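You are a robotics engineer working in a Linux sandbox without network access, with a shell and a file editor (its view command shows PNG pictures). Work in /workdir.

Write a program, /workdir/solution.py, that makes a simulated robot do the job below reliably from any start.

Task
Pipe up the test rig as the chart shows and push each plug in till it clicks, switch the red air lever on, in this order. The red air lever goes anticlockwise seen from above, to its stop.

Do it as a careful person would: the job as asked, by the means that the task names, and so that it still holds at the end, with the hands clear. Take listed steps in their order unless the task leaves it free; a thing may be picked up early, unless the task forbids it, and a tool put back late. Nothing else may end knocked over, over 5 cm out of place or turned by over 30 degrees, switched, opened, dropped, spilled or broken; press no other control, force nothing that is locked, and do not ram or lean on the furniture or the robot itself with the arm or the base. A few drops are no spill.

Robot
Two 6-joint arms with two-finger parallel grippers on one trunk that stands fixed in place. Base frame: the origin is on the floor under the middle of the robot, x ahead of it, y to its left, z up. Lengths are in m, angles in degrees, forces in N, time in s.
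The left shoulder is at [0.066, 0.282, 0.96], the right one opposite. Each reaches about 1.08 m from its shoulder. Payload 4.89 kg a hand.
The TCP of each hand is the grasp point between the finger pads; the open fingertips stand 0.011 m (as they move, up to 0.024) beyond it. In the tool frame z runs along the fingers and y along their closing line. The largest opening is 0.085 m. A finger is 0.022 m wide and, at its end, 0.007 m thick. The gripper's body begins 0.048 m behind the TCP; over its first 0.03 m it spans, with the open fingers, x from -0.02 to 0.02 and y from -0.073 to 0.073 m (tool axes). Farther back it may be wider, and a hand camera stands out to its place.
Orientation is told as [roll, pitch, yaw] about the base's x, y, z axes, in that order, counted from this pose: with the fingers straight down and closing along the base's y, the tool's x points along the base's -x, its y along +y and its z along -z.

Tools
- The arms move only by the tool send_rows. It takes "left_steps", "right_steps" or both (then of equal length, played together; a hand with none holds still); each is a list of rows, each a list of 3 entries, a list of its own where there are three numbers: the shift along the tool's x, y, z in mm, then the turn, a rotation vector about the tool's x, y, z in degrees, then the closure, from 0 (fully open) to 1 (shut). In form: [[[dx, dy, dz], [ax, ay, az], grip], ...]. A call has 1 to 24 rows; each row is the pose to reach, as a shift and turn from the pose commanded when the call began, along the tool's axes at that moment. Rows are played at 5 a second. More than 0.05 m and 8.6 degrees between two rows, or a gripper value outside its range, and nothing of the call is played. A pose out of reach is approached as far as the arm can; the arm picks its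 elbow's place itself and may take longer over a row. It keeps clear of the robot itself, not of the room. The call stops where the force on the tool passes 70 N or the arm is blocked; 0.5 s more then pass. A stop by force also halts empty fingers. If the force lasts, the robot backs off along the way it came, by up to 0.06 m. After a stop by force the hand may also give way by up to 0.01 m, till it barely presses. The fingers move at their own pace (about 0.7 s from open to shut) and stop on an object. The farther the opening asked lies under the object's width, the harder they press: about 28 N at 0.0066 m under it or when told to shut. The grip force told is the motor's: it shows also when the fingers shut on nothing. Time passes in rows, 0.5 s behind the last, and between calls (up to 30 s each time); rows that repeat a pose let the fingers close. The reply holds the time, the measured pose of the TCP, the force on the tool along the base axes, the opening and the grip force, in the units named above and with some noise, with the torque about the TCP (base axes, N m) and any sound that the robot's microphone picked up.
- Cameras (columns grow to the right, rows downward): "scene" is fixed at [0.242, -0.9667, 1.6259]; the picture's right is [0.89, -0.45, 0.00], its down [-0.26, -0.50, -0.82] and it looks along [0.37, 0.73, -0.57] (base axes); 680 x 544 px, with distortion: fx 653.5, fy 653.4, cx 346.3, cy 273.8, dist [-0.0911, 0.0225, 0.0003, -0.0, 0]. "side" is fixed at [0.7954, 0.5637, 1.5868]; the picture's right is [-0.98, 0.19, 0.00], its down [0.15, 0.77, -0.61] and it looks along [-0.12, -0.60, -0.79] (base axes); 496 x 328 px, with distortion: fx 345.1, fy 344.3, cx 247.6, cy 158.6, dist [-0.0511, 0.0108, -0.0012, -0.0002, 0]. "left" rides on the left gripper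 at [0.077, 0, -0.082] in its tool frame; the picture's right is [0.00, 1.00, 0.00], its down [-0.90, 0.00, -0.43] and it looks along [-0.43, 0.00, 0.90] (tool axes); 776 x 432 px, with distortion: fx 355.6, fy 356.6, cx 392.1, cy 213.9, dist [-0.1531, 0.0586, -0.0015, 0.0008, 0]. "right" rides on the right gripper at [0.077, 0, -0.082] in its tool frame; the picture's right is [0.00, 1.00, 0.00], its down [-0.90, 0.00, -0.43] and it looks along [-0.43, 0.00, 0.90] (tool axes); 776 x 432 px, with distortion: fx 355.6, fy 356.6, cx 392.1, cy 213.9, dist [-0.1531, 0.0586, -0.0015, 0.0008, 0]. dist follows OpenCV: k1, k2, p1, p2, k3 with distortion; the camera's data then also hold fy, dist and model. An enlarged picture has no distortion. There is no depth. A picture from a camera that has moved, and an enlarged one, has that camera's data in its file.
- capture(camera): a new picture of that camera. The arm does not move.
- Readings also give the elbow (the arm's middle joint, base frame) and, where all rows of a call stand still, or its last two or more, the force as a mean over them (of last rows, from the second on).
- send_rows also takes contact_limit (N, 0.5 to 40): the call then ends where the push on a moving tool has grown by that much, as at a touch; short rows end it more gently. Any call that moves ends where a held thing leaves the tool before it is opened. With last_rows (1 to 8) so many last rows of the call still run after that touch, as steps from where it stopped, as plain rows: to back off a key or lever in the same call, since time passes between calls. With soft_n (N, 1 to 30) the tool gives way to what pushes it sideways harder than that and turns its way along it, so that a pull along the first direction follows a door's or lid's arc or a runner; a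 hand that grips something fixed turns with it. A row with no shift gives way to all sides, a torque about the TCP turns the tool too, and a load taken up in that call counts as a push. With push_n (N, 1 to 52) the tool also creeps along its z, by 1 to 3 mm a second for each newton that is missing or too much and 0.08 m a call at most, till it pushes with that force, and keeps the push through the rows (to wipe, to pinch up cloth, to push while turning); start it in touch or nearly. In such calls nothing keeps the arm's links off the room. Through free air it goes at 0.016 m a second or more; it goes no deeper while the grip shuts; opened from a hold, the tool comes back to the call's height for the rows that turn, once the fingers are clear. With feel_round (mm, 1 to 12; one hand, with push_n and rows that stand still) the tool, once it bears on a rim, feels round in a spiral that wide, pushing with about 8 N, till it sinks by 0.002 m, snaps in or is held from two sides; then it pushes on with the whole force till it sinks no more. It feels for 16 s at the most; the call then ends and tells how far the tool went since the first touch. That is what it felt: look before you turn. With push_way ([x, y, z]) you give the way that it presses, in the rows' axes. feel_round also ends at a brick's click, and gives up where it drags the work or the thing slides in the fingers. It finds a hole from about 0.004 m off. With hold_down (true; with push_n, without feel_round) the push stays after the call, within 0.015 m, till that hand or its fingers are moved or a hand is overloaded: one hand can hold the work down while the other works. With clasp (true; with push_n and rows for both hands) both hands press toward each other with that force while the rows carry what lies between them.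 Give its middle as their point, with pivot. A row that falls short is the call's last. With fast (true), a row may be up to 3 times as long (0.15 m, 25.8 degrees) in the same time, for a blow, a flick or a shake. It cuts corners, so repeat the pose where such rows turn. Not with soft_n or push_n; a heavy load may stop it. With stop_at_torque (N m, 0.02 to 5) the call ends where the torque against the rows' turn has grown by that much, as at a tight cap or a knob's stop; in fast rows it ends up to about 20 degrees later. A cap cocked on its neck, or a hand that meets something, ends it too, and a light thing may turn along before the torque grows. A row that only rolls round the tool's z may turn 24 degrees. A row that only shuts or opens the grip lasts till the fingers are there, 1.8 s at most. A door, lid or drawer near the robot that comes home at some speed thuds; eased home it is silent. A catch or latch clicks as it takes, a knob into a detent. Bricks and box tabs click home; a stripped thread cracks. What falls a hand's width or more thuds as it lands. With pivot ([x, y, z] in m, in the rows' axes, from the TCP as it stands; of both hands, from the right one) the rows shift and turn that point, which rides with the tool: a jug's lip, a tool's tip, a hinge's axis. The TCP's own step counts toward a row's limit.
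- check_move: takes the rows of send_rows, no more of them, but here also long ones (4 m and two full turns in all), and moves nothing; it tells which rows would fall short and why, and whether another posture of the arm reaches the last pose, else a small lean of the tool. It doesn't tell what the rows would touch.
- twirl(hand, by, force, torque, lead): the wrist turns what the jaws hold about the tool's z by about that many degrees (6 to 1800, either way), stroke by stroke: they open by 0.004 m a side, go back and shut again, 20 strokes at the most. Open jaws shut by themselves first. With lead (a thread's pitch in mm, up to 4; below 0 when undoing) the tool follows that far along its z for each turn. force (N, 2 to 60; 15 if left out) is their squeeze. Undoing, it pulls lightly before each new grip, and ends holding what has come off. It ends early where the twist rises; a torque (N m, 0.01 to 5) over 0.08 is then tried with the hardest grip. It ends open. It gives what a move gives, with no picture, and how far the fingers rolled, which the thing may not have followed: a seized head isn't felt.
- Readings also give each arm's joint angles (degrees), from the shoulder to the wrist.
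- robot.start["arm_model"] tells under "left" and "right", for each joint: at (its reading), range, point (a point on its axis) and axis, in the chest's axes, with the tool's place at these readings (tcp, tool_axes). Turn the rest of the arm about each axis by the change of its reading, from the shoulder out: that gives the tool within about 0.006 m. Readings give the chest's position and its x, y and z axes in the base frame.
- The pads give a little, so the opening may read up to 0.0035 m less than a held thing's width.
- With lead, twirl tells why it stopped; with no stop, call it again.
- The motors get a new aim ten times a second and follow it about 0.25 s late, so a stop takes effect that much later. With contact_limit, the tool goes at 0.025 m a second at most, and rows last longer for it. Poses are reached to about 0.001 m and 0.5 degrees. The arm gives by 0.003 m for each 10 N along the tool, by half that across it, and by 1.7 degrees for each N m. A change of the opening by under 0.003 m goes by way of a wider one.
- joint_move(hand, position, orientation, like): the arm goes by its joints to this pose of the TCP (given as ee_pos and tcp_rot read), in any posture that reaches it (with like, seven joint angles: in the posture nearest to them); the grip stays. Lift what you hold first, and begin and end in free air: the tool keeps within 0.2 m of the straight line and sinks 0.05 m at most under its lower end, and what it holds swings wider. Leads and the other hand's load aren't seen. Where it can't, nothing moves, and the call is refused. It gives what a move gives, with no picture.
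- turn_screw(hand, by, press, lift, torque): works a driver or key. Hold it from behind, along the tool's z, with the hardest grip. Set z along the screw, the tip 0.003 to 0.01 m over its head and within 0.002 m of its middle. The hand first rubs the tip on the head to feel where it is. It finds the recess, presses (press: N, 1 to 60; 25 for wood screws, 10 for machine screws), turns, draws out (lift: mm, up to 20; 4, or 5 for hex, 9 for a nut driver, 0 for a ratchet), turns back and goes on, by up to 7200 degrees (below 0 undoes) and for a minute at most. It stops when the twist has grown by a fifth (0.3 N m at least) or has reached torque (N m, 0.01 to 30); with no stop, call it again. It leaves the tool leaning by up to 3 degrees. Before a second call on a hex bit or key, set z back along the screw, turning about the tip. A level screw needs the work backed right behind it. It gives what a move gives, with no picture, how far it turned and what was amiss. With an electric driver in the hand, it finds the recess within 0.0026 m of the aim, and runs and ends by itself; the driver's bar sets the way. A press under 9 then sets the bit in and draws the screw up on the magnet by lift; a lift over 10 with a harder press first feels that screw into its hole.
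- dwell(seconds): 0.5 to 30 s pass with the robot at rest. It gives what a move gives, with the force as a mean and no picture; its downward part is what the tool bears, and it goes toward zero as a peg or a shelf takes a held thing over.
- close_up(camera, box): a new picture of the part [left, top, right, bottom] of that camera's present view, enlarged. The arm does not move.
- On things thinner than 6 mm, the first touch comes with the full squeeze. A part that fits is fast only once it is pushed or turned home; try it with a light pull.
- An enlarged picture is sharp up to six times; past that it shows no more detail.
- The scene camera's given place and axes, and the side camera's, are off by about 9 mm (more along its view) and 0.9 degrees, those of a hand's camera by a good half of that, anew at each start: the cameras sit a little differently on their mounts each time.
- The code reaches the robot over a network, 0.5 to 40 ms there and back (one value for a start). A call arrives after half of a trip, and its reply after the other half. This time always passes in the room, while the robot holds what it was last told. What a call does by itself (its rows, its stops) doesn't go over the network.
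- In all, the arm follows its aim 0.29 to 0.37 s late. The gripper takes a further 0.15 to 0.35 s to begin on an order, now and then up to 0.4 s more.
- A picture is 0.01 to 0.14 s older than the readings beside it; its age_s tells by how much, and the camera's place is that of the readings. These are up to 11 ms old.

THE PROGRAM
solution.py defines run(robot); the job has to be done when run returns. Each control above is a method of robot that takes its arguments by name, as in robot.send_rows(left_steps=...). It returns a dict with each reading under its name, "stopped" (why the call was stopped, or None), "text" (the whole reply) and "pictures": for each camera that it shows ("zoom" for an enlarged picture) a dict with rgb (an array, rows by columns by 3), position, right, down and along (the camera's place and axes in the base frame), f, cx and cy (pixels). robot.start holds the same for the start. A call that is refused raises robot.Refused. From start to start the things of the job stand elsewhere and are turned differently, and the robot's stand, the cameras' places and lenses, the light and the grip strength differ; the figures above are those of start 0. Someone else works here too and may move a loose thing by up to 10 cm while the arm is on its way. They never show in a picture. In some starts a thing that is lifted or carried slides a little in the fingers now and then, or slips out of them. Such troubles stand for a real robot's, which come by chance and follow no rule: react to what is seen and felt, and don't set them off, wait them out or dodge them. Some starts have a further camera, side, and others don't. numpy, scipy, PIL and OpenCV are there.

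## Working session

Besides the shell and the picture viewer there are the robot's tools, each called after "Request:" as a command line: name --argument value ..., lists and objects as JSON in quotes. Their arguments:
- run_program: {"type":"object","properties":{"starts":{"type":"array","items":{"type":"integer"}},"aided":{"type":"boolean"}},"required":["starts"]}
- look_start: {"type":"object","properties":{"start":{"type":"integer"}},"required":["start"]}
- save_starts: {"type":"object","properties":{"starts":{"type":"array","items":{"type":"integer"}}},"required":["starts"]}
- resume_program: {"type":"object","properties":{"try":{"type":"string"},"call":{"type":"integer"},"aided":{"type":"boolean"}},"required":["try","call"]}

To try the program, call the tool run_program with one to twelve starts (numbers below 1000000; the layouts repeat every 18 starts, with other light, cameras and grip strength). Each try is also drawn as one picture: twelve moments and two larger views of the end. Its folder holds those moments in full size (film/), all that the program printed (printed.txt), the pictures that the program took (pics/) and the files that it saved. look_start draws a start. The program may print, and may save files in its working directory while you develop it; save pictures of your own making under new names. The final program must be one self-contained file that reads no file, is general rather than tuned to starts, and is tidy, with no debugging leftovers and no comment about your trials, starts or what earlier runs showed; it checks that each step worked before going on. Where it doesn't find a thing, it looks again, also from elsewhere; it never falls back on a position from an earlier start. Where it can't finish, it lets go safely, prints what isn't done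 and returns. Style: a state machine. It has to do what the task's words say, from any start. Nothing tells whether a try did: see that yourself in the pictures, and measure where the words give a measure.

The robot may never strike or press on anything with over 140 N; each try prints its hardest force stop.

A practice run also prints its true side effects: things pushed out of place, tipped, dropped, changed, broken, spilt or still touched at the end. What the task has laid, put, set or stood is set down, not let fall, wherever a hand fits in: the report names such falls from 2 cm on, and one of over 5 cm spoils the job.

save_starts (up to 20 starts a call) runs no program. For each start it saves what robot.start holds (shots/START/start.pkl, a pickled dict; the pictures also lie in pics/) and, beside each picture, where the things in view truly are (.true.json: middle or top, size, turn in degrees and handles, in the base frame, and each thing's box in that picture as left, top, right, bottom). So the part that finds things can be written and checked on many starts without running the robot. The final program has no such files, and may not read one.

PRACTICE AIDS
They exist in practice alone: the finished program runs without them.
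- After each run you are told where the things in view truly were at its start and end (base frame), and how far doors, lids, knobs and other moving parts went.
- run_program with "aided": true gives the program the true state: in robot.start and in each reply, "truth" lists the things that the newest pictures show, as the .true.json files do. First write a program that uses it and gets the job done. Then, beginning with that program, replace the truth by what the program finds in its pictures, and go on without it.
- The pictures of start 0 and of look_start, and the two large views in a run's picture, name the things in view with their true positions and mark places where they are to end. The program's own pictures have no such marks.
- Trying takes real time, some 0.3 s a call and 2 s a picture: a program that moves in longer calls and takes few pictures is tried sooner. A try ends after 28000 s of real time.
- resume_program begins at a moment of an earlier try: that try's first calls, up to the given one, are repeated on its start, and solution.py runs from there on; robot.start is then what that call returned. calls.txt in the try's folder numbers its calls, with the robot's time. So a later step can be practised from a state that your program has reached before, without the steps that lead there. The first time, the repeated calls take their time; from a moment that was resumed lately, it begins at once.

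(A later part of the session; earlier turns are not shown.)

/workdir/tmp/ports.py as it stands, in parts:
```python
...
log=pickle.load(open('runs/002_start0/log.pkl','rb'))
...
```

View /workdir/tmp/s.png

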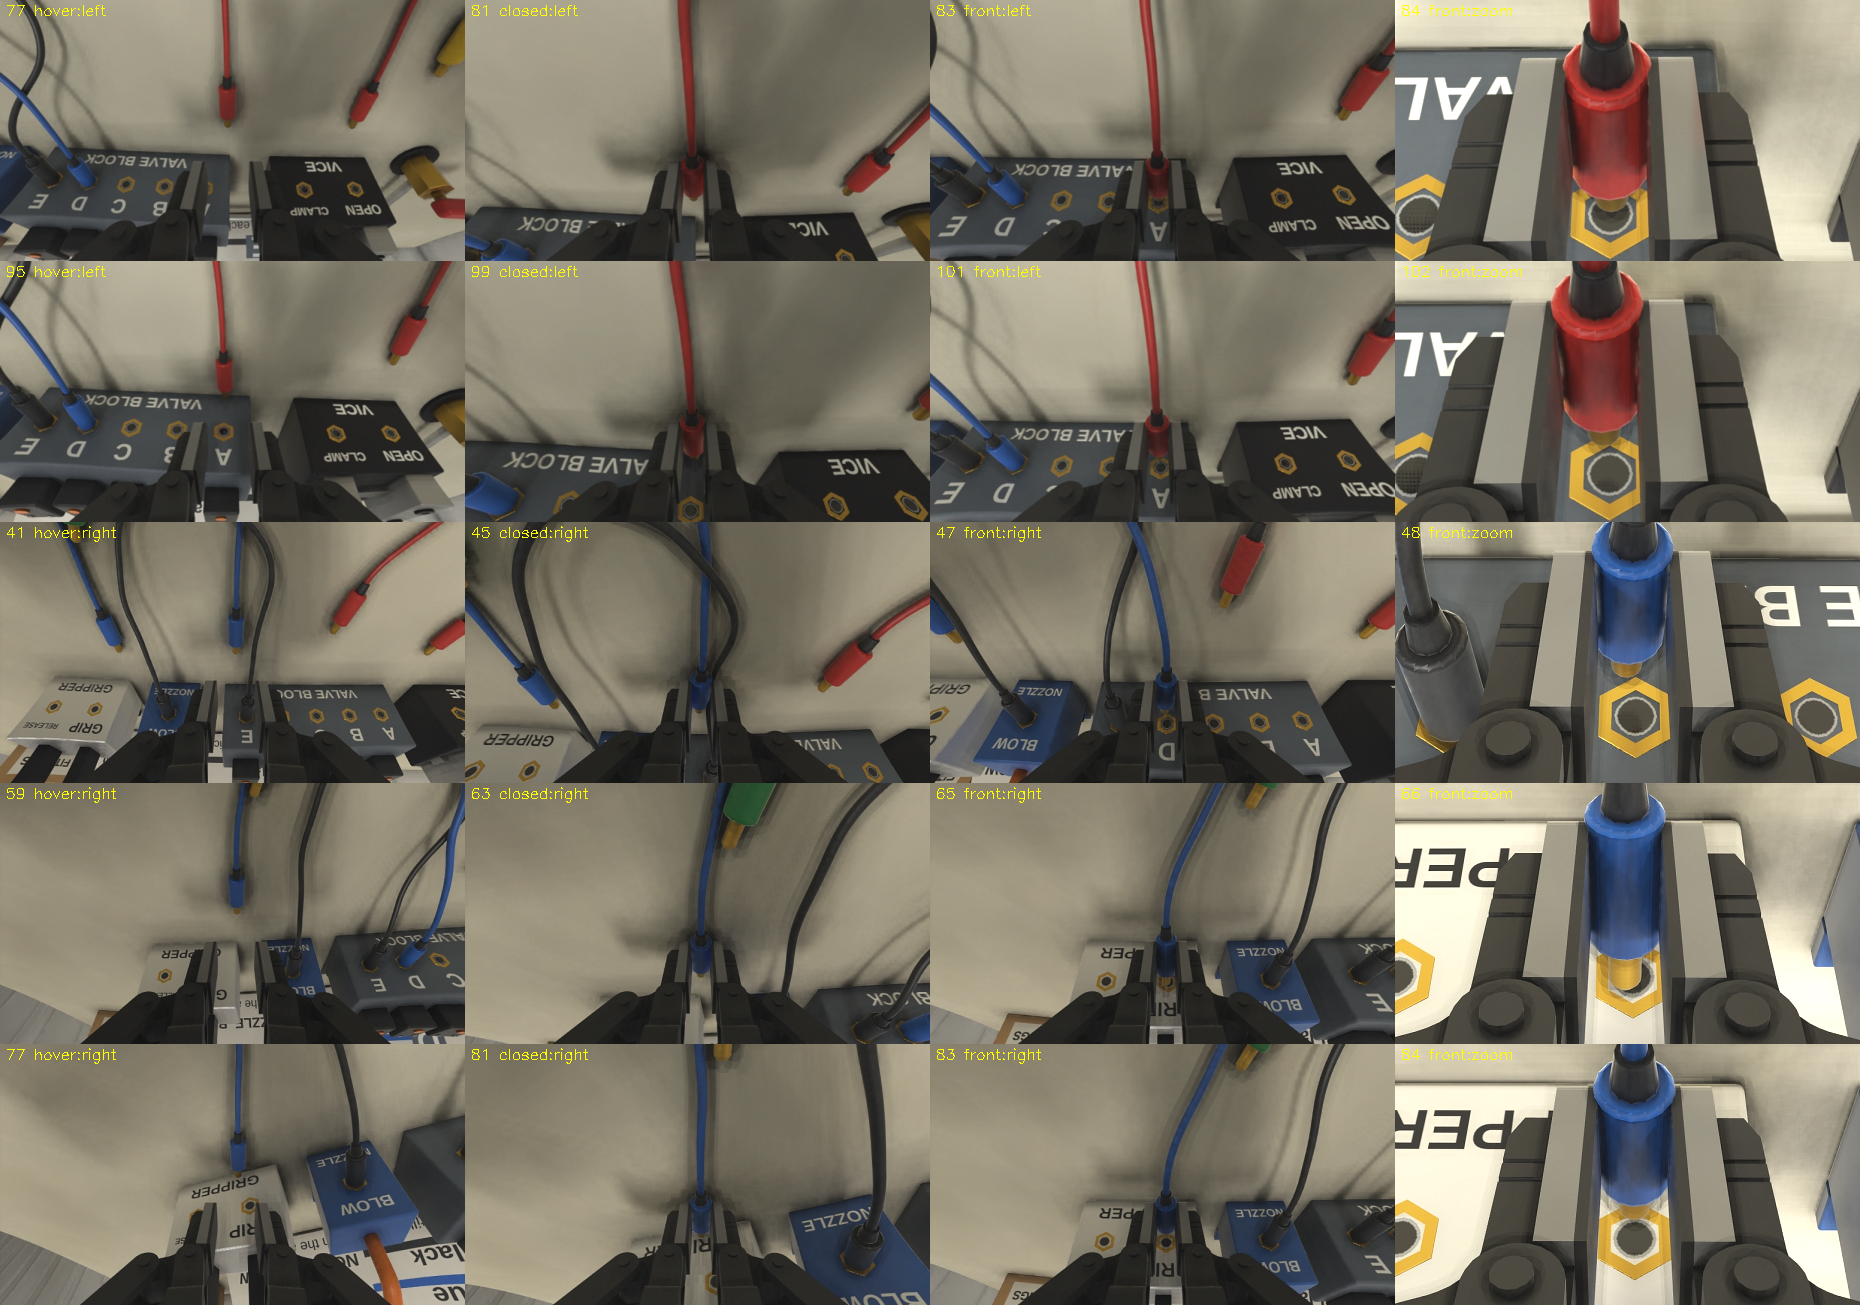

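```bash
cd /workdir; mkdir -p src; cat > src/10_head.py <<'E'
"""Pipes up the pneumatic test rig as its chart shows, then turns the air lever to its stop.

The job is a state machine (see Job). Lengths are in metres and angles in degrees; places are in
the base frame unless a name says otherwise.
"""
import enum
import itertools
from collections import Counter, namedtuple

import cv2
import numpy as np
from scipy import ndimage, optimize
from scipy.spatial.transform import Rotation

HANDS = ("left", "right")
COLOURS = ("red", "yellow", "green", "blue", "black")
UP = np.array([0.0, 0.0, 1.0])

# The plugs, measured along their axis from the middle of the barrel.
BARREL_RADIUS, BARREL_HALF = 0.0065, 0.014
TIP_RADIUS, TIP_END = 0.003, 0.026
BOOT_RADIUS, BOOT_END = 0.004, -0.022
HOSE_RADIUS, HOSE_LENGTH = 0.0022, 0.345

# The rig.
PORT_HEIGHT = 0.040  # of the ports over the bench
RING_RADIUS = 0.0065  # of the brass ring round a port
RIG_HEIGHT = 0.11

# The hands, in the tool frame.
OPENING = 0.085
FINGER_END, FINGER_HALF_WIDTH, FINGER_THICKNESS = 0.0244, 0.011, 0.007
CAMERA_PLACE = np.array([0.077, 0.0, -0.082])
CAMERA_AXIS = np.array([-0.432, 0.0, 0.902])

Pose = namedtuple("Pose", "place axes")


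class Setback(Exception):
    """A step did not work; the job may try it again."""


# ---------------------------------------------------------------- geometry

def unit(vectors):
    vectors = np.asarray(vectors, float)
    return vectors / np.linalg.norm(vectors, axis=-1, keepdims=True)


def distance(a, b):
    return np.linalg.norm(np.subtract(a, b), axis=-1)


def direction(heading, rise=0.0):
    heading, rise = np.radians([heading, rise])
    return np.array([np.cos(heading) * np.cos(rise), np.sin(heading) * np.cos(rise), np.sin(rise)])


def heading_of(vector):
    return float(np.degrees(np.arctan2(vector[1], vector[0])))


def wrapped(angle):
    return (angle + 180.0) % 360.0 - 180.0


def tool_axes(roll, pitch, yaw):
    turn = Rotation.from_euler("xyz", [roll, pitch, yaw], degrees=True)
    return turn.as_matrix() @ np.diag([-1.0, 1.0, -1.0])


def leaning(lean, heading):
    """Axes of a tool whose fingers point down and, by the lean, toward the heading."""
    return tool_axes(0.0, -lean, heading)


def shifted(pose, shift):
    return Pose(pose.place + shift, pose.axes)


def looking_at(target, range_, lean, heading):
    """The tool pose that has the target in the middle of the hand's picture."""
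    axes = leaning(lean, heading)
    return Pose(target - axes @ (CAMERA_PLACE + range_ * CAMERA_AXIS), axes)


def plane_grid(middle, across, down, half_width, half_height, step):
    """Points on a plane, laid out like the pixels of a picture."""
    columns = np.arange(-round(half_width / step), round(half_width / step) + 1) * step
    rows = np.arange(-round(half_height / step), round(half_height / step) + 1) * step
    return middle + columns[None, :, None] * across + rows[:, None, None] * down


def nearest_to_rays(origins, rays):
    """The point nearest to all rays, and its largest distance from one of them."""
    across = np.eye(3) - rays[:, :, None] * rays[:, None, :]
    point = np.linalg.lstsq(across.sum(0), np.einsum("nij,nj->i", across, origins), rcond=None)[0]
    return point, np.linalg.norm(np.cross(point - origins, rays), axis=1).max()


def ramp(values, low, high):
    return np.clip((values - low) / (high - low), 0.0, 1.0)


E
cat > src/20_view.py <<'E'
# ---------------------------------------------------------------- pictures

class View:
    """A picture of a hand camera, with the geometry that links its pixels to the room."""

    def __init__(self, picture, hand, tool, opening, mount):
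        self.rgb = picture["rgb"].astype(np.float32)
        self.hand, self.tool, self.opening = hand, tool, opening
        self.lens = np.array([[picture["f"], 0.0, picture["cx"]],
                              [0.0, picture.get("fy", picture["f"]), picture["cy"]],
                              [0.0, 0.0, 1.0]])
        self.distortion = np.array(picture.get("dist", np.zeros(5)), float)
        told_axes = np.array([picture["right"], picture["down"], picture["along"]]).T
        self.told = Pose(np.array(picture["position"]), Rotation.from_matrix(told_axes).as_matrix())
        self.remount(mount)

    def remount(self, mount):
        """Corrects the camera's told pose by a shift and a turn in its own axes."""
        self.place = self.told.place + self.told.axes @ mount[:3]
        self.axes = self.told.axes @ Rotation.from_rotvec(mount[3:]).as_matrix()

    def pixels(self, points):
        local = (np.asarray(points) - self.place) @ self.axes
        depth = np.maximum(local[..., 2], 1e-3)
        x, y = np.clip(local[..., 0] / depth, -3, 3), np.clip(local[..., 1] / depth, -3, 3)
        k1, k2, p1, p2, k3 = self.distortion
        r2 = x * x + y * y
        gain = 1 + r2 * (k1 + r2 * (k2 + r2 * k3))
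        column = x * gain + 2 * p1 * x * y + p2 * (r2 + 2 * x * x)
        row = y * gain + 2 * p2 * x * y + p1 * (r2 + 2 * y * y)
        return np.stack([column, row], -1) * self.lens.diagonal()[:2] + self.lens[:2, 2]

    def rays(self, pixels):
        flat = cv2.undistortPointsIter(np.array(pixels, float).reshape(-1, 1, 2), self.lens,
                                       self.distortion, None, None, (3, 30, 1e-9))[:, 0]
        return unit(np.c_[flat, np.ones(len(flat))] @ self.axes.T)

    def sample(self, image, points, outside=0.0):
        """The values of an image of this view where the points appear."""
        pixels = self.pixels(points).astype(np.float32)
        table = pixels if pixels.ndim == 3 else pixels.reshape(-1, 1, 2)
        values = cv2.remap(image, table[..., 0], table[..., 1], cv2.INTER_LINEAR,
                           borderValue=(outside,) * 3)
        return values.reshape(pixels.shape[:-1] + image.shape[2:])


E
cat > src/30_rig.py <<'E'
# ---------------------------------------------------------------- the ports

def ring_scores(view, grid, step):
    """How much the picture looks like a port's brass ring round each point of an upright grid."""
    reach = round(1.6 * RING_RADIUS / step)
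    offsets = np.arange(-reach, reach + 1) * step
    radii = np.hypot(offsets[None], offsets[:, None])
    ring = np.exp(-((radii - RING_RADIUS) / 0.0018) ** 2).astype(np.float32)
    brass = view.sample(view.rgb[..., 0] - view.rgb[..., 2], grid)
    likeness = cv2.matchTemplate(brass, ring, cv2.TM_CCOEFF_NORMED)
    contrast = cv2.matchTemplate(brass, ring, cv2.TM_CCOEFF) / (ring.var() * ring.size)
    return np.pad(likeness * (contrast > 12), reach)


def spot_rings(view):
    """The rings in a picture, each as a point whose range is guessed from its size."""
    step, found = 0.001, []
    for ahead in 0.15 * 1.15 ** np.arange(7):
        grid = plane_grid(view.place + ahead * np.array([1.0, 0.0, -1.1]), direction(90), UP,
                          2.0 * ahead, 0.9 * ahead, step)
        scores = ring_scores(view, grid, step)
        peaks = (scores > 0.6) & (scores == ndimage.maximum_filter(scores, 15))
        found += zip(scores[peaks], grid[peaks])
    rings = []
    for _, point in sorted(found, key=lambda pair: -pair[0]):
        if all(distance(unit(point - view.place), unit(ring - view.place)) > 0.03 for ring in rings):
            rings.append(point)
    return rings


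def pin_ring(view, guess, along, reach):
    """The exact pixel of a ring that lies within reach of a guessed place, or None."""
    step, half = 0.0004, 1.6 * RING_RADIUS + reach
    grid = plane_grid(guess, along, UP, half, half, step)
    scores = ring_scores(view, grid, step)
    row, column = np.unravel_index(scores.argmax(), scores.shape)
    near = scores[row - 1:row + 2, column - 1:column + 2]
    if scores.max() < 0.7 or near.min() <= 0:
        return None
    sideways, upward = ((a - c) / (2 * (a - 2 * b + c)) for a, b, c in (near[1], near[:, 1]))
    return view.pixels(grid[row, column] + step * (sideways * along + upward * UP))


def rings_in_pair(first, second):
    """The places of the rings that two pictures from different heights both show."""
    places, origins = [], np.array([first.place, second.place])
    for guesses in itertools.product(spot_rings(first), spot_rings(second)):
        point, miss = nearest_to_rays(origins, unit(guesses - origins))
        ratios = distance(point, origins) / distance(guesses, origins)
        if miss < 0.002 and np.abs(ratios - 1).max() < 0.25:
            places.append(point)
    return places


def longest_row(points, tolerance):
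    """The largest part of the points that lies on one level line, from right to left."""
    best = np.empty((0, 3))
    points = np.reshape(points, (-1, 3))
    for a, b in itertools.combinations(points, 2):
        if distance(a, b) > 0.05:
            on_line = np.linalg.norm(np.cross(points - a, unit((b - a) * [1, 1, 0])), axis=1) < tolerance
            best = max(best, points[on_line], key=len)
    return best[np.argsort(best[:, 1])]


def merged(points, tolerance):
    """The points, with those that lie close together replaced by their mean."""
    groups = []
    for point in points:
        group = next((g for g in groups if distance(g[0], point) < tolerance), None)
        if group is None:
            groups.append([point])
        else:
            group.append(point)
    return np.array([np.mean(group, 0) for group in groups])


def adjust(views, ports, mounts, reach):
    """Fits the ports' places and the cameras' mounts to the rings in the pictures.

    Returns the ports that at least three pictures show, the mounts and the misfit in pixels.
    """
    along = unit((ports[-1] - ports[0]) * [1, 1, 0])
    sightings = []
    for view in views:
        view.remount(mounts[view.hand])
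        pins = {i: pin_ring(view, port, along, reach) for i, port in enumerate(ports)}
        seen = [i for i, pin in pins.items() if pin is not None]
        sightings.append((view, seen, np.reshape([pins[i] for i in seen], (-1, 2))))

    def unpack(values):
        return dict(zip(HANDS, values[:12].reshape(2, 6))), values[12:].reshape(-1, 3)

    def errors(values):
        new_mounts, new_ports = unpack(values)
        parts = []
        for view, seen, pins in sightings:
            view.remount(new_mounts[view.hand])
            parts.append((view.pixels(new_ports[seen]) - pins).ravel())
        parts.append((new_ports[:, 2] - new_ports[:, 2].mean()) / 0.0005)
        parts.append(values[:12] / np.tile([0.03] * 3 + [0.05] * 3, 2))
        return np.concatenate(parts)

    start = np.concatenate([mounts[hand] for hand in HANDS] + [ports.ravel()])
    fit = optimize.least_squares(errors, start, loss="soft_l1", f_scale=0.3, x_scale=0.001)
    misfit = np.abs(errors(fit.x)).mean()
    mounts, ports = unpack(fit.x)
    times_seen = Counter(i for _, seen, _ in sightings for i in seen)
    return ports[[times_seen[i] >= 3 for i in range(len(ports))]], mounts, misfit


class Rig:
    """The row of ports, and the frame that it gives to the bench."""

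    def __init__(self, ports):
        self.ports = ports
        self.middle = (ports[0] + ports[-1]) / 2
        line = np.linalg.svd((ports - ports.mean(0)) * [1, 1, 0])[2][0]
        self.along = line * np.sign(line[1])
        self.inward = np.cross(self.along, UP)
        self.heading = heading_of(self.inward)
        self.bench = ports[:, 2].mean() - PORT_HEIGHT
        self.origin = np.array([*self.middle[:2], self.bench])
        self.half_length = distance(ports[0], ports[-1]) / 2

    def point(self, depth, side, height):
        """The place so far behind the ports' faces, left of their middle and over the bench."""
        return self.origin + depth * self.inward + side * self.along + height * UP

    def local(self, points):
        """Depth, side and height of the points."""
        return np.moveaxis((points - self.origin) @ np.array([self.inward, self.along, UP]).T, -1, 0)


E
cat > src/60_hands.py <<'E'
# ---------------------------------------------------------------- the hands

class Hands:
    """Moves the two hands, takes their pictures and keeps the newest readings."""

    MAX_ROWS, MAX_STEP, MAX_TURN = 24, 0.045, 8.0

    def __init__(self, robot):
        self.robot = robot
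        self.readings = robot.start
        self.closure = {hand: 0.0 for hand in HANDS}
        self.mounts = {hand: np.zeros(6) for hand in HANDS}
        self.sounds = []

    def pose(self, hand):
        return Pose(np.array(self.readings[hand + "_ee_pos"]), tool_axes(*self.readings[hand + "_tcp_rot"]))

    def opening(self, hand):
        return self.readings[hand + "_gripper_width"]

    def force(self, hand):
        return np.array(self.readings.get(hand + "_mean force", self.readings[hand + "_contact_force"]))

    def view(self, hand):
        return self._view(hand, self.robot.capture(camera=hand)["pictures"][hand])

    def close_view(self, hand, points):
        """An enlarged picture of the part of the hand camera's view that holds the points."""
        picture = self.robot.start["pictures"][hand]
        first = Pose(np.array(self.robot.start[hand + "_ee_pos"]),
                     tool_axes(*self.robot.start[hand + "_tcp_rot"]))
        now = self.pose(hand)
        as_at_first = (np.asarray(points) - now.place) @ now.axes @ first.axes.T + first.place
        pixels = self._view(hand, picture).pixels(as_at_first)
        size = np.array(picture["rgb"].shape[1::-1])
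        half = size / 2 * np.clip((np.ptp(pixels, axis=0) / size).max(), 1 / 6, 1)
        middle = np.clip((pixels.min(0) + pixels.max(0)) / 2, half, size - half)
        box = np.round([*(middle - half), *(middle + half)]).astype(int).tolist()
        return self._view(hand, self.robot.close_up(camera=hand, box=box)["pictures"]["zoom"])

    def _view(self, hand, picture):
        return View(picture, hand, self.pose(hand), self.opening(hand), self.mounts[hand])

    def move(self, hand, *poses, **options):
        return self.move_together({hand: poses}, **options)

    def nudge(self, hand, shift, **options):
        return self.move(hand, shifted(self.pose(hand), shift), **options)

    def set_opening(self, hand, opening):
        self.closure[hand] = 1.0 - opening / OPENING
        self.move(hand, self.pose(hand), rest=0)

    def move_together(self, paths, step=MAX_STEP, rest=1, **limits):
        """Takes each hand through its poses. Returns whether it went without being stopped."""
        rows = {hand: self._split(self.pose(hand), poses, step) for hand, poses in paths.items()}
        count = max(map(len, rows.values())) + rest
        rows = {hand: poses + poses[-1:] * (count - len(poses)) for hand, poses in rows.items()}
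        bases = {hand: self.pose(hand) for hand in paths}
        for first in range(0, count, self.MAX_ROWS):
            parts = {hand: poses[first:first + self.MAX_ROWS] for hand, poses in rows.items()}
            steps = {hand + "_steps": [self._row(hand, bases[hand], pose) for pose in poses]
                     for hand, poses in parts.items()}
            if not self._send(**steps, **limits):
                return False
            bases = {hand: poses[-1] for hand, poses in parts.items()}
        return True

    def _send(self, **arguments):
        self.readings = self.robot.send_rows(**arguments)
        if "heard" in self.readings:
            self.sounds.append(str(self.readings["heard"]))
        return self.readings["stopped"] is None

    def _row(self, hand, base, pose):
        turn = Rotation.from_matrix(base.axes.T @ pose.axes).as_rotvec(degrees=True)
        return [(1000 * (pose.place - base.place) @ base.axes).tolist(), turn.tolist(), self.closure[hand]]

    def _split(self, last, poses, step):
        rows = []
        for pose in poses:
            turn = Rotation.from_matrix(last.axes.T @ pose.axes).as_rotvec(degrees=True)
            count = int(max(distance(last.place, pose.place) / step, np.linalg.norm(turn) / self.MAX_TURN)) + 1
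            for share in np.arange(1, count + 1) / count:
                rows.append(Pose(last.place + share * (pose.place - last.place),
                                 last.axes @ Rotation.from_rotvec(share * turn, degrees=True).as_matrix()))
            last = pose
        return rows


E
cat > dev/logwrap.py <<'E'


# ---- development only
import pickle, time, traceback
class Logged:
    def __init__(s, robot):
        s._r = robot; s.start = robot.start; s.Refused = robot.Refused; s.log = [('start', {}, robot.start)]; s.tag = ''; s.notes = []; s.truth = robot.start.get('truth')
    def __getattr__(s, name):
        f = getattr(s._r, name)
        def call(**kw):
            rep = f(**kw); s.log.append((s.tag + ':' + name, kw, rep))
            if rep.get('truth'): s.truth = rep['truth']
            return rep
        return call
    def save(s, **extra):
        out = []
        for tag, kw, rep in s.log:
            rep = dict(rep)
            if rep.get('pictures'):
                rep['pictures'] = {c: dict(p, rgb=cv2.imencode('.png', p['rgb'])[1].tobytes()) for c, p in rep['pictures'].items()}
            out.append((tag, kw, rep))
        pickle.dump(dict(log=out, notes=s.notes, **extra), open('log.pkl', 'wb'))
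E
cat > dev/e5.py <<'E'
PY=dict(RELEASE=-0.319,GRIP=-0.271,BLOW=-0.19,E=-0.112,D=-0.076,C=-0.04,B=-0.004,A=0.032,CLAMP=0.124,OPEN=0.176)
CH=dict(red=('A','CLAMP'),yellow=('B','OPEN'),green=('RELEASE','C'),blue=('GRIP','D'),black=('BLOW','E'))
def survey(R,H):
    views={h:[] for h in HANDS}; R.tag='first'
    for x,z in ((0.66,1.02),(0.68,0.92)):
        H.move_together({h:[Pose(np.array([x,s*0.18,z]),leaning(25,0))] for h,s in zip(HANDS,(1,-1))},rest=2)
        for h in HANDS: views[h].append(H.view(h))
    rows={h:longest_row(rings_in_pair(*views[h]),0.006) for h in HANDS}
    rig=Rig(longest_row(np.vstack(list(rows.values())),0.02)); R.tag='cal'
    for rng,lean,head in ((0.22,40,0),(0.22,30,35),(0.26,5,0),(0.22,30,-35),(0.2,45,-10)):
        H.move_together({h:[looking_at(rig.point(0,s*0.17,PORT_HEIGHT),rng,lean,rig.heading+head)] for h,s in zip(HANDS,(1,-1))},rest=3)
        for h in HANDS: views[h].append(H.view(h))
    ports=[]
    for h in HANDS:
        p=rows[h]
        for reach in (0.014,0.004): p,m,mis=adjust(views[h],p,H.mounts,reach); H.mounts[h]=m[h]
        ports+=list(p)
    ports=longest_row(merged(ports,0.01),0.005)
    ports,H.mounts,mis=adjust(views['left']+views['right'],ports,H.mounts,0.004)
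    print('ports',len(ports),mis,np.round(ports.T*1000,1))
    rig=Rig(ports); R.tag='label'
    H.move_together({h:[looking_at(rig.point(0,s*0.16,PORT_HEIGHT+0.015),0.25,40,rig.heading)] for h,s in zip(HANDS,(1,-1))},rest=2)
    for h,s in zip(HANDS,(1,-1)):
        H.close_view(h,[rig.point(0,s*u,0.05) for u in (-0.0,0.28)])
    R.tag='chart'
    H.move_together({'left':[Pose(rig.point(-0.3,0.42,0.3),leaning(5,0))],'right':[looking_at(rig.point(0.2,0,0.18),0.5,35,rig.heading)]},rest=2)
    H.view('right'); H.close_view('right',[rig.point(d,u,z) for d,z in ((0.08,0),(0.25,0.22)) for u in (-0.24,0.24)])
    return rig
def run(robot):
    R=Logged(robot); H=Hands(R); t0=time.time(); done=[]; rig=None
    plugs=lambda col:[t for t in R.truth if t['name']==col+' plug']
    def show(tag,h): r=H.readings; print(tag,r['t'],r[h+'_ee_pos'],r[h+'_tcp_rot'],'F',r[h+'_contact_force'],'w',r[h+'_gripper_width'],r.get('heard',''),(r['stopped'] or '')[:60])
    try:
        rig=survey(R,H); port=dict(zip(PY,rig.ports))
        home={h:[Pose(rig.point(-0.17,s*0.2,0.31),leaning(0,0))] for h,s in zip(HANDS,(1,-1))}
        for col in ['blue','black','red','yellow','green']:
          for attempt in range(3):
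            todo=[p for p in CH[col] if p not in done]
            if not todo: break
            R.tag='over'; H.closure={h:0 for h in HANDS}; H.move_together(home,rest=2); ps=[]
            for c in HANDS:
                H.view(c)
                for t in plugs(col):
                    if not (t['centre'][2]>0.775 and t['centre'][0]>0.855) and all(distance(t['centre'],q['centre'])>0.005 for q in ps): ps.append(t)
            ps.sort(key=lambda t:t['centre'][1])
            if len(ps)==2 and len(todo)==2:
                k=int(np.mean([port[p][1] for p in todo])>np.mean([t['centre'][1] for t in ps]))
                if ps[k]['centre'][0]>0.86: k=1-k
                t=ps[k]; name=todo[k]
            elif ps: t=ps[0]; name=todo[0]
            else: print('no plug',col); break
            h='left' if col in('red','yellow') else 'right'; o='left' if h=='right' else 'right'; so=1 if o=='left' else -1
            print('PLUG',col,name,t['centre'],t['yaw']+90,t['tilt'])
            c=np.array(t['centre']); yaw=wrapped(t['yaw']+90); H.closure[h]=0.72
            R.tag='top'; H.move_together({o:[Pose(rig.point(-0.3,so*0.42,0.3),leaning(5,0))],h:[looking_at(c,0.24,0,np.clip(yaw,-100,100)*0.5+(35 if h=='left' else -35))]}); H.view(h)
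            for it in range(2):
                c=np.array(t['centre']); yaw=wrapped(t['yaw']+90); Q=leaning(20,yaw); g=c-direction(yaw)*0.010; g[2]=rig.bench+0.0277
                R.tag='hover'; H.move(h,Pose(g-Q[:,2]*0.07,Q)); H.view(h)
                t=min(plugs(col),key=lambda q:distance(q['centre'],c))
                if distance(t['centre'],c)<0.004: break
                print('MOVED',t)
            R.tag='down'; H.move(h,Pose(g-Q[:,2]*0.008,Q),step=0.01,contact_limit=6); H.move(h,Pose(g,Q),step=0.003,contact_limit=6); show('down',h)
            H.set_opening(h,0); show('closed',h)
            def rel(tag):
                R.tag=tag; p,A=H.pose(h); W=A@leaning(20,0).T
                H.close_view(h,[p+W@[x,y,-0.021] for x in (-0.03,0.05) for y in (-0.02,0.02)])
                q=min(plugs(col),key=lambda q:distance(q['centre'],p)); r=W.T@(np.array(q['centre'])-p)
                print('  inhand',np.round(r*1000,1),q['yaw']+90,q['tilt']); return r,q['tilt']
            if H.opening(h)<0.011 or H.opening(h)>0.0145: print('LOST'); H.set_opening(h,0.024); H.nudge(h,-Q[:,2]*0.1); continue
            rel('closed'); p0,Q0=H.pose(h); Q=leaning(20,0); T=port[name]-[0.034,0,-0.0212]
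            back=p0.copy(); back[0]=min(back[0],0.80); back[2]+=0.004; hi=back.copy(); hi[2]=T[2]+0.014
            R.tag='carry'; H.move(h,Pose(back,Q0),Pose(hi,Q0),Pose(T+[-0.04,0,0.014],Q),Pose(T+[-0.022,0,0],Q),step=0.02); show('carry',h)
            r,tilt=rel('front')
            if H.opening(h)<0.008: print('LOST'); H.set_opening(h,0.024); H.nudge(h,-Q[:,2]*0.1); continue
            R.tag='push'; T=port[name]-r-[0.024,0,0]
            for gap in (0.010,0.004,0.001): H.move(h,Pose(T-[gap,0,0],Q),step=0.004,contact_limit=6); print('   err',np.round((H.pose(h).place-T)*1000,1))
            n=len(H.sounds); H.move(h,Pose(T+[0.020,0,0],Q),step=0.002,rest=0,contact_limit=24); show('push',h)
            if 'snap' in H.sounds[n:]: done.append(name); H.nudge(h,[-0.006,0,0],step=0.002,rest=2); show('pull',h); H.nudge(h,[0.002,0,0])
            else: print('NO CLICK'); rel('missed'); H.nudge(h,[-0.04,0,0]); H.nudge(h,[0,0,-0.03],contact_limit=4)
            H.set_opening(h,0.022); H.nudge(h,-Q[:,2]*0.1,step=0.02,rest=0)
        R.tag='over'; H.closure={h:0 for h in HANDS}; H.move_together(home,rest=2); H.view('left'); H.view('right')
    except Exception: traceback.print_exc()
    finally:
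        R.save(mounts=H.mounts,ports=rig.ports if rig else None)
        print('\n'*1500,round(time.time()-t0),done,set(H.sounds))
E
cat src/10_head.py src/20_view.py src/30_rig.py src/60_hands.py dev/logwrap.py dev/e5.py > solution.py; python3 -c "import solution"
```

```text
(no output)
```

Request:
run_program --starts '[4,5,6,7,8,10,11,13,14,15,16,17]' --aided true

```text
start 4: the program ran to its end; ended at 353 s after 270 calls; force stops 0; side effects: none; picture: runs/006_start4/film.png
truly, at the start (base frame, m): yellow hose middle [0.688, 0.292, 0.743]; yellow plug middle [0.786, 0.362, 0.746], turned -82.0 degrees; yellow plug middle [0.802, 0.253, 0.746], turned -82.0 degrees; red hose middle [0.64, 0.086, 0.744]; red plug middle [0.726, 0.166, 0.746], turned -75.0 degrees; red plug middle [0.758, 0.072, 0.746], turned -72.0 degrees; black hose middle [0.708, 0.072, 0.743]; black plug middle [0.828, 0.087, 0.746], turned -110.0 degrees; black plug middle [0.788, -0.015, 0.746], turned -106.0 degrees; blue hose middle [0.59, -0.21, 0.742]; blue plug middle [0.685, -0.136, 0.746], turned -79.0 degrees; blue plug middle [0.706, -0.243, 0.746], turned -79.0 degrees; green hose middle [0.642, -0.345, 0.743]; green plug middle [0.754, -0.301, 0.746], turned -96.0 degrees; green plug middle [0.743, -0.411, 0.746], turned -96.0 degrees; red air lever middle [0.88, 0.296, 0.798], turned to 0.0 degrees (shut 0.0, open 90.0)
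truly, at the end (base frame, m): yellow hose middle [0.76, 0.086, 0.764]; yellow plug middle [0.861, 0.176, 0.78], turned -90.0 degrees; yellow plug middle [0.861, -0.004, 0.78], turned -90.0 degrees; red hose middle [0.757, 0.079, 0.76]; red plug middle [0.863, 0.124, 0.78], turned -90.0 degrees; red plug middle [0.86, 0.032, 0.78], turned -90.0 degrees; black hose middle [0.759, -0.129, 0.774]; black plug middle [0.86, -0.112, 0.78], turned -89.0 degrees; black plug middle [0.863, -0.19, 0.781], turned -90.0 degrees; blue hose middle [0.774, -0.159, 0.764]; blue plug middle [0.861, -0.076, 0.78], turned -90.0 degrees; blue plug middle [0.861, -0.27, 0.78], turned -92.0 degrees; green hose middle [0.784, -0.173, 0.768]; green plug middle [0.863, -0.04, 0.78], turned -90.0 degrees; green plug middle [0.863, -0.319, 0.78], turned -90.0 degrees; red air lever middle [0.88, 0.296, 0.798], turned to 0.0 degrees (shut 0.0, open 90.0)
truly, parts that move: red air lever turns from 0 (shut) to 90 (open) degrees: 0 at the start, 0 to 0 on the way, 0 at the end
.5 -22.8] 1.0 90
   err [-10.8  -0.2   0.9]
   err [-4.6  1.  -0.3]
   err [-0.3 -0.4 -0. ]
push 314.9 [0.8537, -0.0398, 0.803] [-0.2, -18.8, 0.4] F [-22.0, -4.3, 1.5] w 0.0127 snap 
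pull 316.7 [0.8534, -0.0399, 0.8028] [-0.1, -19.6, 0.3] F [-4.8, -2.5, -1.7] w 0.0127  
PLUG green RELEASE [0.729, -0.308, 0.747] -74.0 90
down 332.8 [0.7264, -0.2987, 0.7677] [0.0, -20.3, -74.3] F [-0.5, 0.0, -0.4] w 0.0235  
closed 334.0 [0.7264, -0.2987, 0.7677] [0.0, -20.3, -74.3] F [-0.6, -0.6, 0.1] w 0.0127  
  inhand [  9.5  -0.  -21.8] -74.0 90
carry 338.1 [0.8193, -0.3193, 0.8025] [0.2, -20.0, -0.1] F [0.6, 0.3, -0.9] w 0.0127  
  inhand [  9.7   0.2 -22.5] 0.0 91
   err [-10.    0.6  -1. ]
   err [-4.9  0.   0.4]
   err [-0.6 -0.6  0.2]
push 344.5 [0.8544, -0.3188, 0.8022] [-0.6, -19.0, 0.3] F [-22.5, -3.4, 2.5] w 0.0127 snap 
pull 346.3 [0.8541, -0.3189, 0.8019] [-0.5, -19.8, 0.3] F [-3.6, -2.6, -2.1] w 0.0127  




























































































































































































































































































































































































































































































































































































































































































































































































































































































































































































































































































































































































































































































































































































































































































































































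 743 ['D', 'GRIP', 'BLOW', 'E', 'CLAMP', 'A', 'B', 'OPEN', 'C', 'RELEASE'] {'snap'}

start 5: the program ran to its end; ended at 331 s after 240 calls; force stops 0; side effects: none; picture: runs/006_start5/film.png
truly, at the start (base frame, m): yellow hose middle [0.632, 0.073, 0.743]; yellow plug middle [0.75, 0.098, 0.746], turned -105.0 degrees; yellow plug middle [0.721, -0.009, 0.746], turned -105.0 degrees; red hose middle [0.716, 0.039, 0.748]; red plug middle [0.819, 0.111, 0.746], turned -88.0 degrees; red plug middle [0.823, 0.001, 0.746], turned -88.0 degrees; black hose middle [0.722, -0.097, 0.743]; black plug middle [0.823, -0.031, 0.746], turned -84.0 degrees; black plug middle [0.834, -0.141, 0.746], turned -84.0 degrees; blue hose middle [0.644, -0.262, 0.743]; blue plug middle [0.735, -0.184, 0.746], turned -77.0 degrees; blue plug middle [0.761, -0.291, 0.746], turned -77.0 degrees; green hose middle [0.76, -0.528, 0.743]; green plug middle [0.818, -0.423, 0.746], turned -56.0 degrees; green plug middle [0.88, -0.514, 0.746], turned -56.0 degrees; red air lever middle [0.88, 0.196, 0.798], turned to 0.0 degrees (shut 0.0, open 90.0)
truly, at the end (base frame, m): yellow hose middle [0.764, -0.015, 0.76]; yellow plug middle [0.863, 0.076, 0.78], turned -90.0 degrees; yellow plug middle [0.863, -0.104, 0.78], turned -89.0 degrees; red hose middle [0.81, -0.088, 0.77]; red plug middle [0.863, 0.023, 0.78], turned -87.0 degrees; red plug middle [0.863, -0.068, 0.78], turned -90.0 degrees; black hose middle [0.758, -0.25, 0.76]; black plug middle [0.863, -0.212, 0.78], turned -90.0 degrees; black plug middle [0.863, -0.29, 0.78], turned -90.0 degrees; blue hose middle [0.768, -0.274, 0.755]; blue plug middle [0.863, -0.176, 0.78], turned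 -90.0 degrees; blue plug middle [0.863, -0.371, 0.779], turned -89.0 degrees; green hose middle [0.782, -0.279, 0.77]; green plug middle [0.863, -0.14, 0.78], turned -90.0 degrees; green plug middle [0.863, -0.419, 0.78], turned -91.0 degrees; red air lever middle [0.88, 0.196, 0.798], turned to 0.0 degrees (shut 0.0, open 90.0)
truly, parts that move: red air lever turns from 0 (shut) to 90 (open) degrees: 0 at the start, 0 to 0 on the way, 0 at the end
d [ 10.1   0.  -22.5] 0.0 90
   err [-10.8   1.1  -0.3]
   err [-4.9 -0.9 -0.3]
   err [-0.4 -0.2 -0.3]
push 292.6 [0.8543, -0.1399, 0.8022] [-0.2, -18.7, 0.2] F [-20.9, -3.7, 0.5] w 0.0127 snap 
pull 294.5 [0.8541, -0.14, 0.8021] [-0.1, -19.5, 0.2] F [-5.8, -1.0, -1.6] w 0.0127  
PLUG green RELEASE [0.802, -0.386, 0.747] -46.0 90
down 310.6 [0.7962, -0.3793, 0.7694] [0.5, -19.8, -46.3] F [-1.5, 1.1, 5.5] w 0.0238  
closed 312.1 [0.7969, -0.3793, 0.77] [0.2, -20.2, -46.2] F [1.7, 0.7, 7.1] w 0.013  
  inhand [  9.   -0.3 -23. ] -47.0 92
carry 315.5 [0.8178, -0.4208, 0.7987] [0.2, -19.5, -0.2] F [-0.3, -0.3, -0.1] w 0.013  
  inhand [  8.4  -0.3 -23.6] 0.0 93
   err [-9.9  1.3 -1.3]
   err [-3.8 -0.3  0.3]
   err [-1.4 -0.7 -0.6]
push 322.5 [0.855, -0.4187, 0.8035] [-0.3, -18.6, 0.1] F [-22.2, -2.1, -0.8] w 0.013 snap 
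pull 324.4 [0.8545, -0.4186, 0.8035] [-0.4, -19.8, 0.1] F [1.2, -2.6, -3.9] w 0.013  




























































































































































































































































































































































































































































































































































































































































































































































































































































































































































































































































































































































































































































































































































































































































































































































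 692 ['GRIP', 'D', 'BLOW', 'E', 'A', 'CLAMP', 'B', 'OPEN', 'C', 'RELEASE'] {'snap'}

start 6: the program ran to its end; ended at 340 s after 255 calls; force stops 0; side effects: none; picture: runs/006_start6/film.png
truly, at the start (base frame, m): yellow hose middle [0.656, 0.329, 0.743]; yellow plug middle [0.776, 0.316, 0.746], turned -123.0 degrees; yellow plug middle [0.716, 0.224, 0.746], turned -123.0 degrees; red hose middle [0.698, 0.108, 0.743]; red plug middle [0.793, 0.181, 0.746], turned -80.0 degrees; red plug middle [0.813, 0.072, 0.746], turned -80.0 degrees; black hose middle [0.6, 0.082, 0.743]; black plug middle [0.708, 0.134, 0.747], turned -93.0 degrees; black plug middle [0.706, 0.024, 0.746], turned -91.0 degrees; blue hose middle [0.625, -0.108, 0.743]; blue plug middle [0.725, -0.042, 0.746], turned -84.0 degrees; blue plug middle [0.737, -0.152, 0.746], turned -84.0 degrees; green hose middle [0.586, -0.256, 0.742]; green plug middle [0.69, -0.197, 0.746], turned -87.0 degrees; green plug middle [0.695, -0.306, 0.746], turned -87.0 degrees; red air lever middle [0.88, 0.296, 0.798], turned to 0.0 degrees (shut 0.0, open 90.0)
truly, at the end (base frame, m): yellow hose middle [0.762, 0.086, 0.764]; yellow plug middle [0.863, 0.176, 0.78], turned -90.0 degrees; yellow plug middle [0.863, -0.004, 0.78], turned -90.0 degrees; red hose middle [0.758, 0.077, 0.76]; red plug middle [0.863, 0.124, 0.78], turned -90.0 degrees; red plug middle [0.863, 0.032, 0.78], turned -90.0 degrees; black hose middle [0.758, -0.151, 0.76]; black plug middle [0.863, -0.112, 0.78], turned -90.0 degrees; black plug middle [0.863, -0.19, 0.78], turned -90.0 degrees; blue hose middle [0.766, -0.174, 0.759]; blue plug middle [0.863, -0.076, 0.78], turned -90.0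 degrees; blue plug middle [0.863, -0.271, 0.78], turned -90.0 degrees; green hose middle [0.783, -0.179, 0.77]; green plug middle [0.863, -0.04, 0.78], turned -90.0 degrees; green plug middle [0.863, -0.319, 0.78], turned -90.0 degrees; red air lever middle [0.88, 0.296, 0.798], turned to 0.0 degrees (shut 0.0, open 90.0)
truly, parts that move: red air lever turns from 0 (shut) to 90 (open) degrees: 0 at the start, 0 to 0 on the way, 0 at the end
 -0.4 -21.7] 0.0 90
   err [-10.5  -0.3   0.7]
   err [-4.1 -0.4  0.2]
   err [-1.5  0.7  0.3]
push 301.7 [0.8568, -0.0397, 0.8015] [-0.1, -18.6, -0.2] F [-16.8, -4.0, 1.3] w 0.013 snap 
pull 303.6 [0.8564, -0.0399, 0.8013] [-0.1, -19.6, -0.2] F [-0.8, -0.5, 0.3] w 0.013  
PLUG green RELEASE [0.698, -0.295, 0.747] -79.0 90
down 320.2 [0.6958, -0.2848, 0.7681] [0.1, -20.1, -79.0] F [0.6, 0.0, -0.8] w 0.0236  
closed 321.4 [0.6959, -0.2848, 0.7681] [-0.4, -19.8, -78.9] F [0.1, 0.5, -0.2] w 0.0131  
  inhand [ 10.5   0.3 -22.1] -80.0 90
carry 325.5 [0.8198, -0.3199, 0.8025] [-0.2, -19.9, 0.1] F [-0.4, -0.7, -0.2] w 0.0131  
  inhand [ 10.2  -0.  -22.5] -1.0 90
   err [-10.   -0.2  -0.6]
   err [-4.1  0.2  0.3]
   err [-1.3  0.1  0.2]
push 332.0 [0.8551, -0.3191, 0.8017] [0.0, -19.0, 0.1] F [-19.1, 0.9, 1.2] w 0.0131 snap 
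pull 333.8 [0.8547, -0.3192, 0.8015] [0.1, -20.0, 0.1] F [0.2, 2.7, -2.9] w 0.0131  




























































































































































































































































































































































































































































































































































































































































































































































































































































































































































































































































































































































































































































































































































































































































































































































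 689 ['GRIP', 'D', 'BLOW', 'E', 'A', 'CLAMP', 'B', 'OPEN', 'C', 'RELEASE'] {'snap'}

start 7: the program ran to its end; ended at 318 s after 240 calls; force stops 0; side effects: none; picture: runs/006_start7/film.png
truly, at the start (base frame, m): yellow hose middle [0.654, 0.247, 0.743]; yellow plug middle [0.747, 0.324, 0.746], turned -78.0 degrees; yellow plug middle [0.771, 0.216, 0.746], turned -78.0 degrees; red hose middle [0.681, 0.079, 0.743]; red plug middle [0.775, 0.153, 0.746], turned -79.0 degrees; red plug middle [0.796, 0.045, 0.746], turned -79.0 degrees; black hose middle [0.644, -0.073, 0.744]; black plug middle [0.728, 0.013, 0.746], turned -71.0 degrees; black plug middle [0.764, -0.091, 0.746], turned -72.0 degrees; blue hose middle [0.696, -0.15, 0.743]; blue plug middle [0.816, -0.137, 0.746], turned -111.0 degrees; blue plug middle [0.777, -0.24, 0.746], turned -111.0 degrees; green hose middle [0.574, -0.306, 0.74]; green plug middle [0.694, -0.312, 0.746], turned -120.0 degrees; green plug middle [0.64, -0.407, 0.746], turned -120.0 degrees; red air lever middle [0.88, 0.296, 0.798], turned to 0.0 degrees (shut 0.0, open 90.0)
truly, at the end (base frame, m): yellow hose middle [0.762, 0.085, 0.763]; yellow plug middle [0.863, 0.176, 0.78], turned -90.0 degrees; yellow plug middle [0.863, -0.004, 0.78], turned -90.0 degrees; red hose middle [0.758, 0.077, 0.76]; red plug middle [0.863, 0.124, 0.78], turned -90.0 degrees; red plug middle [0.863, 0.032, 0.78], turned -90.0 degrees; black hose middle [0.758, -0.152, 0.761]; black plug middle [0.863, -0.112, 0.78], turned -90.0 degrees; black plug middle [0.863, -0.19, 0.78], turned -90.0 degrees; blue hose middle [0.766, -0.173, 0.76]; blue plug middle [0.863, -0.076, 0.78], turned -90.0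 degrees; blue plug middle [0.863, -0.271, 0.78], turned -90.0 degrees; green hose middle [0.783, -0.179, 0.77]; green plug middle [0.863, -0.04, 0.78], turned -90.0 degrees; green plug middle [0.863, -0.319, 0.78], turned -90.0 degrees; red air lever middle [0.88, 0.296, 0.798], turned to 0.0 degrees (shut 0.0, open 90.0)
truly, parts that move: red air lever turns from 0 (shut) to 90 (open) degrees: 0 at the start, 0 to 0 on the way, 0 at the end
 -0.4 -21.9] -1.0 90
   err [-10.1   0.8   0.5]
   err [-3.8 -0.5 -0.9]
   err [-1.4  0.6  0.2]
push 278.6 [0.8559, -0.0397, 0.8017] [-0.2, -18.8, 0.0] F [-19.2, -2.3, -0.4] w 0.0131 snap 
pull 280.4 [0.8556, -0.0398, 0.8014] [0.1, -19.6, -0.1] F [-2.6, 0.7, -1.8] w 0.0131  
PLUG green RELEASE [0.663, -0.294, 0.747] 268.0 90
down 296.5 [0.6638, -0.284, 0.7684] [0.1, -20.1, -91.8] F [0.7, 0.6, -0.1] w 0.0234  
closed 297.9 [0.6638, -0.284, 0.7684] [0.1, -20.1, -91.8] F [0.6, -0.3, -0.6] w 0.0125  
  inhand [  9.9   0.5 -22.4] 267.0 90
carry 302.4 [0.8186, -0.3186, 0.8013] [-0.1, -20.2, -0.1] F [0.0, 1.2, -0.4] w 0.0125  
  inhand [  9.3  -0.3 -22.3] -1.0 90
   err [-10.5   0.4   1. ]
   err [-3.4  0.4 -0.4]
   err [-1.2  0.3  0.6]
push 309.1 [0.8551, -0.3189, 0.8017] [0.1, -19.3, 0.2] F [-19.1, -2.2, 1.5] w 0.0125 snap 
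pull 311.0 [0.8548, -0.319, 0.8016] [0.2, -20.0, 0.2] F [-1.0, 1.2, -2.6] w 0.0125  




























































































































































































































































































































































































































































































































































































































































































































































































































































































































































































































































































































































































































































































































































































































































































































































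 653 ['D', 'GRIP', 'BLOW', 'E', 'A', 'CLAMP', 'B', 'OPEN', 'C', 'RELEASE'] {'snap'}

start 8: the program ran to its end; ended at 319 s after 240 calls; force stops 0; side effects: none; picture: runs/006_start8/film.png
truly, at the start (base frame, m): yellow hose middle [0.728, 0.334, 0.743]; yellow plug middle [0.844, 0.365, 0.746], turned -102.0 degrees; yellow plug middle [0.821, 0.258, 0.746], turned -102.0 degrees; red hose middle [0.705, 0.139, 0.743]; red plug middle [0.82, 0.174, 0.746], turned -100.0 degrees; red plug middle [0.801, 0.066, 0.746], turned -100.0 degrees; black hose middle [0.609, -0.002, 0.743]; black plug middle [0.729, 0.002, 0.746], turned -115.0 degrees; black plug middle [0.682, -0.097, 0.746], turned -115.0 degrees; blue hose middle [0.727, -0.151, 0.743]; blue plug middle [0.831, -0.078, 0.746], turned -89.0 degrees; blue plug middle [0.832, -0.188, 0.746], turned -89.0 degrees; green hose middle [0.696, -0.341, 0.743]; green plug middle [0.815, -0.323, 0.746], turned -109.0 degrees; green plug middle [0.78, -0.427, 0.746], turned -109.0 degrees; red air lever middle [0.88, 0.296, 0.798], turned to 0.0 degrees (shut 0.0, open 90.0)
truly, at the end (base frame, m): yellow hose middle [0.762, 0.085, 0.763]; yellow plug middle [0.863, 0.176, 0.78], turned -90.0 degrees; yellow plug middle [0.863, -0.004, 0.78], turned -90.0 degrees; red hose middle [0.757, 0.077, 0.76]; red plug middle [0.861, 0.124, 0.78], turned -90.0 degrees; red plug middle [0.863, 0.032, 0.78], turned -90.0 degrees; black hose middle [0.758, -0.152, 0.76]; black plug middle [0.863, -0.112, 0.78], turned -90.0 degrees; black plug middle [0.863, -0.19, 0.78], turned -90.0 degrees; blue hose middle [0.767, -0.183, 0.759]; blue plug middle [0.863, -0.076, 0.78], turned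 -90.0 degrees; blue plug middle [0.863, -0.271, 0.78], turned -90.0 degrees; green hose middle [0.783, -0.179, 0.77]; green plug middle [0.863, -0.04, 0.78], turned -90.0 degrees; green plug middle [0.863, -0.319, 0.78], turned -90.0 degrees; red air lever middle [0.88, 0.296, 0.798], turned to 0.0 degrees (shut 0.0, open 90.0)
truly, parts that move: red air lever turns from 0 (shut) to 90 (open) degrees: 0 at the start, 0 to 0 on the way, 0 at the end
8.9  -0.  -21.8] 0.0 90
   err [-10.2  -0.3  -0.3]
   err [-2.9 -0.1  0. ]
   err [-1.7  0.8  0. ]
push 281.3 [0.8546, -0.0397, 0.8019] [-0.3, -18.8, -0.2] F [-21.0, -3.3, 2.9] w 0.0126 snap 
pull 283.2 [0.8544, -0.0398, 0.8016] [-0.1, -19.6, -0.3] F [-6.9, -1.0, 0.8] w 0.0126  
PLUG green RELEASE [0.751, -0.307, 0.747] -66.0 90
down 298.9 [0.7474, -0.2986, 0.769] [0.1, -20.2, -65.7] F [-0.4, 0.3, 0.4] w 0.0235  
closed 300.1 [0.7474, -0.2985, 0.769] [0.1, -20.2, -65.7] F [-0.3, 0.3, -0.5] w 0.013  
  inhand [  9.1  -0.3 -23. ] -67.0 90
carry 304.0 [0.8187, -0.3191, 0.8014] [0.0, -19.6, -0.4] F [0.6, 0.3, 0.7] w 0.013  
  inhand [  8.5   0.2 -22.3] -2.0 89
   err [-10.1  -0.   -0.2]
   err [-4.6  0.4 -0.1]
   err [-0.7 -0.4 -0.4]
push 310.7 [0.8549, -0.3188, 0.8025] [-0.1, -18.6, 0.1] F [-23.4, -0.8, 2.8] w 0.013 snap 
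pull 312.6 [0.8545, -0.3189, 0.8022] [0.0, -19.6, 0.1] F [-3.2, 1.5, -0.4] w 0.013  




























































































































































































































































































































































































































































































































































































































































































































































































































































































































































































































































































































































































































































































































































































































































































































































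 665 ['GRIP', 'D', 'BLOW', 'E', 'A', 'CLAMP', 'B', 'OPEN', 'C', 'RELEASE'] {'snap'}

start 10: the program ran to its end; ended at 315 s after 240 calls; force stops 0; side effects: none; picture: runs/006_start10/film.png
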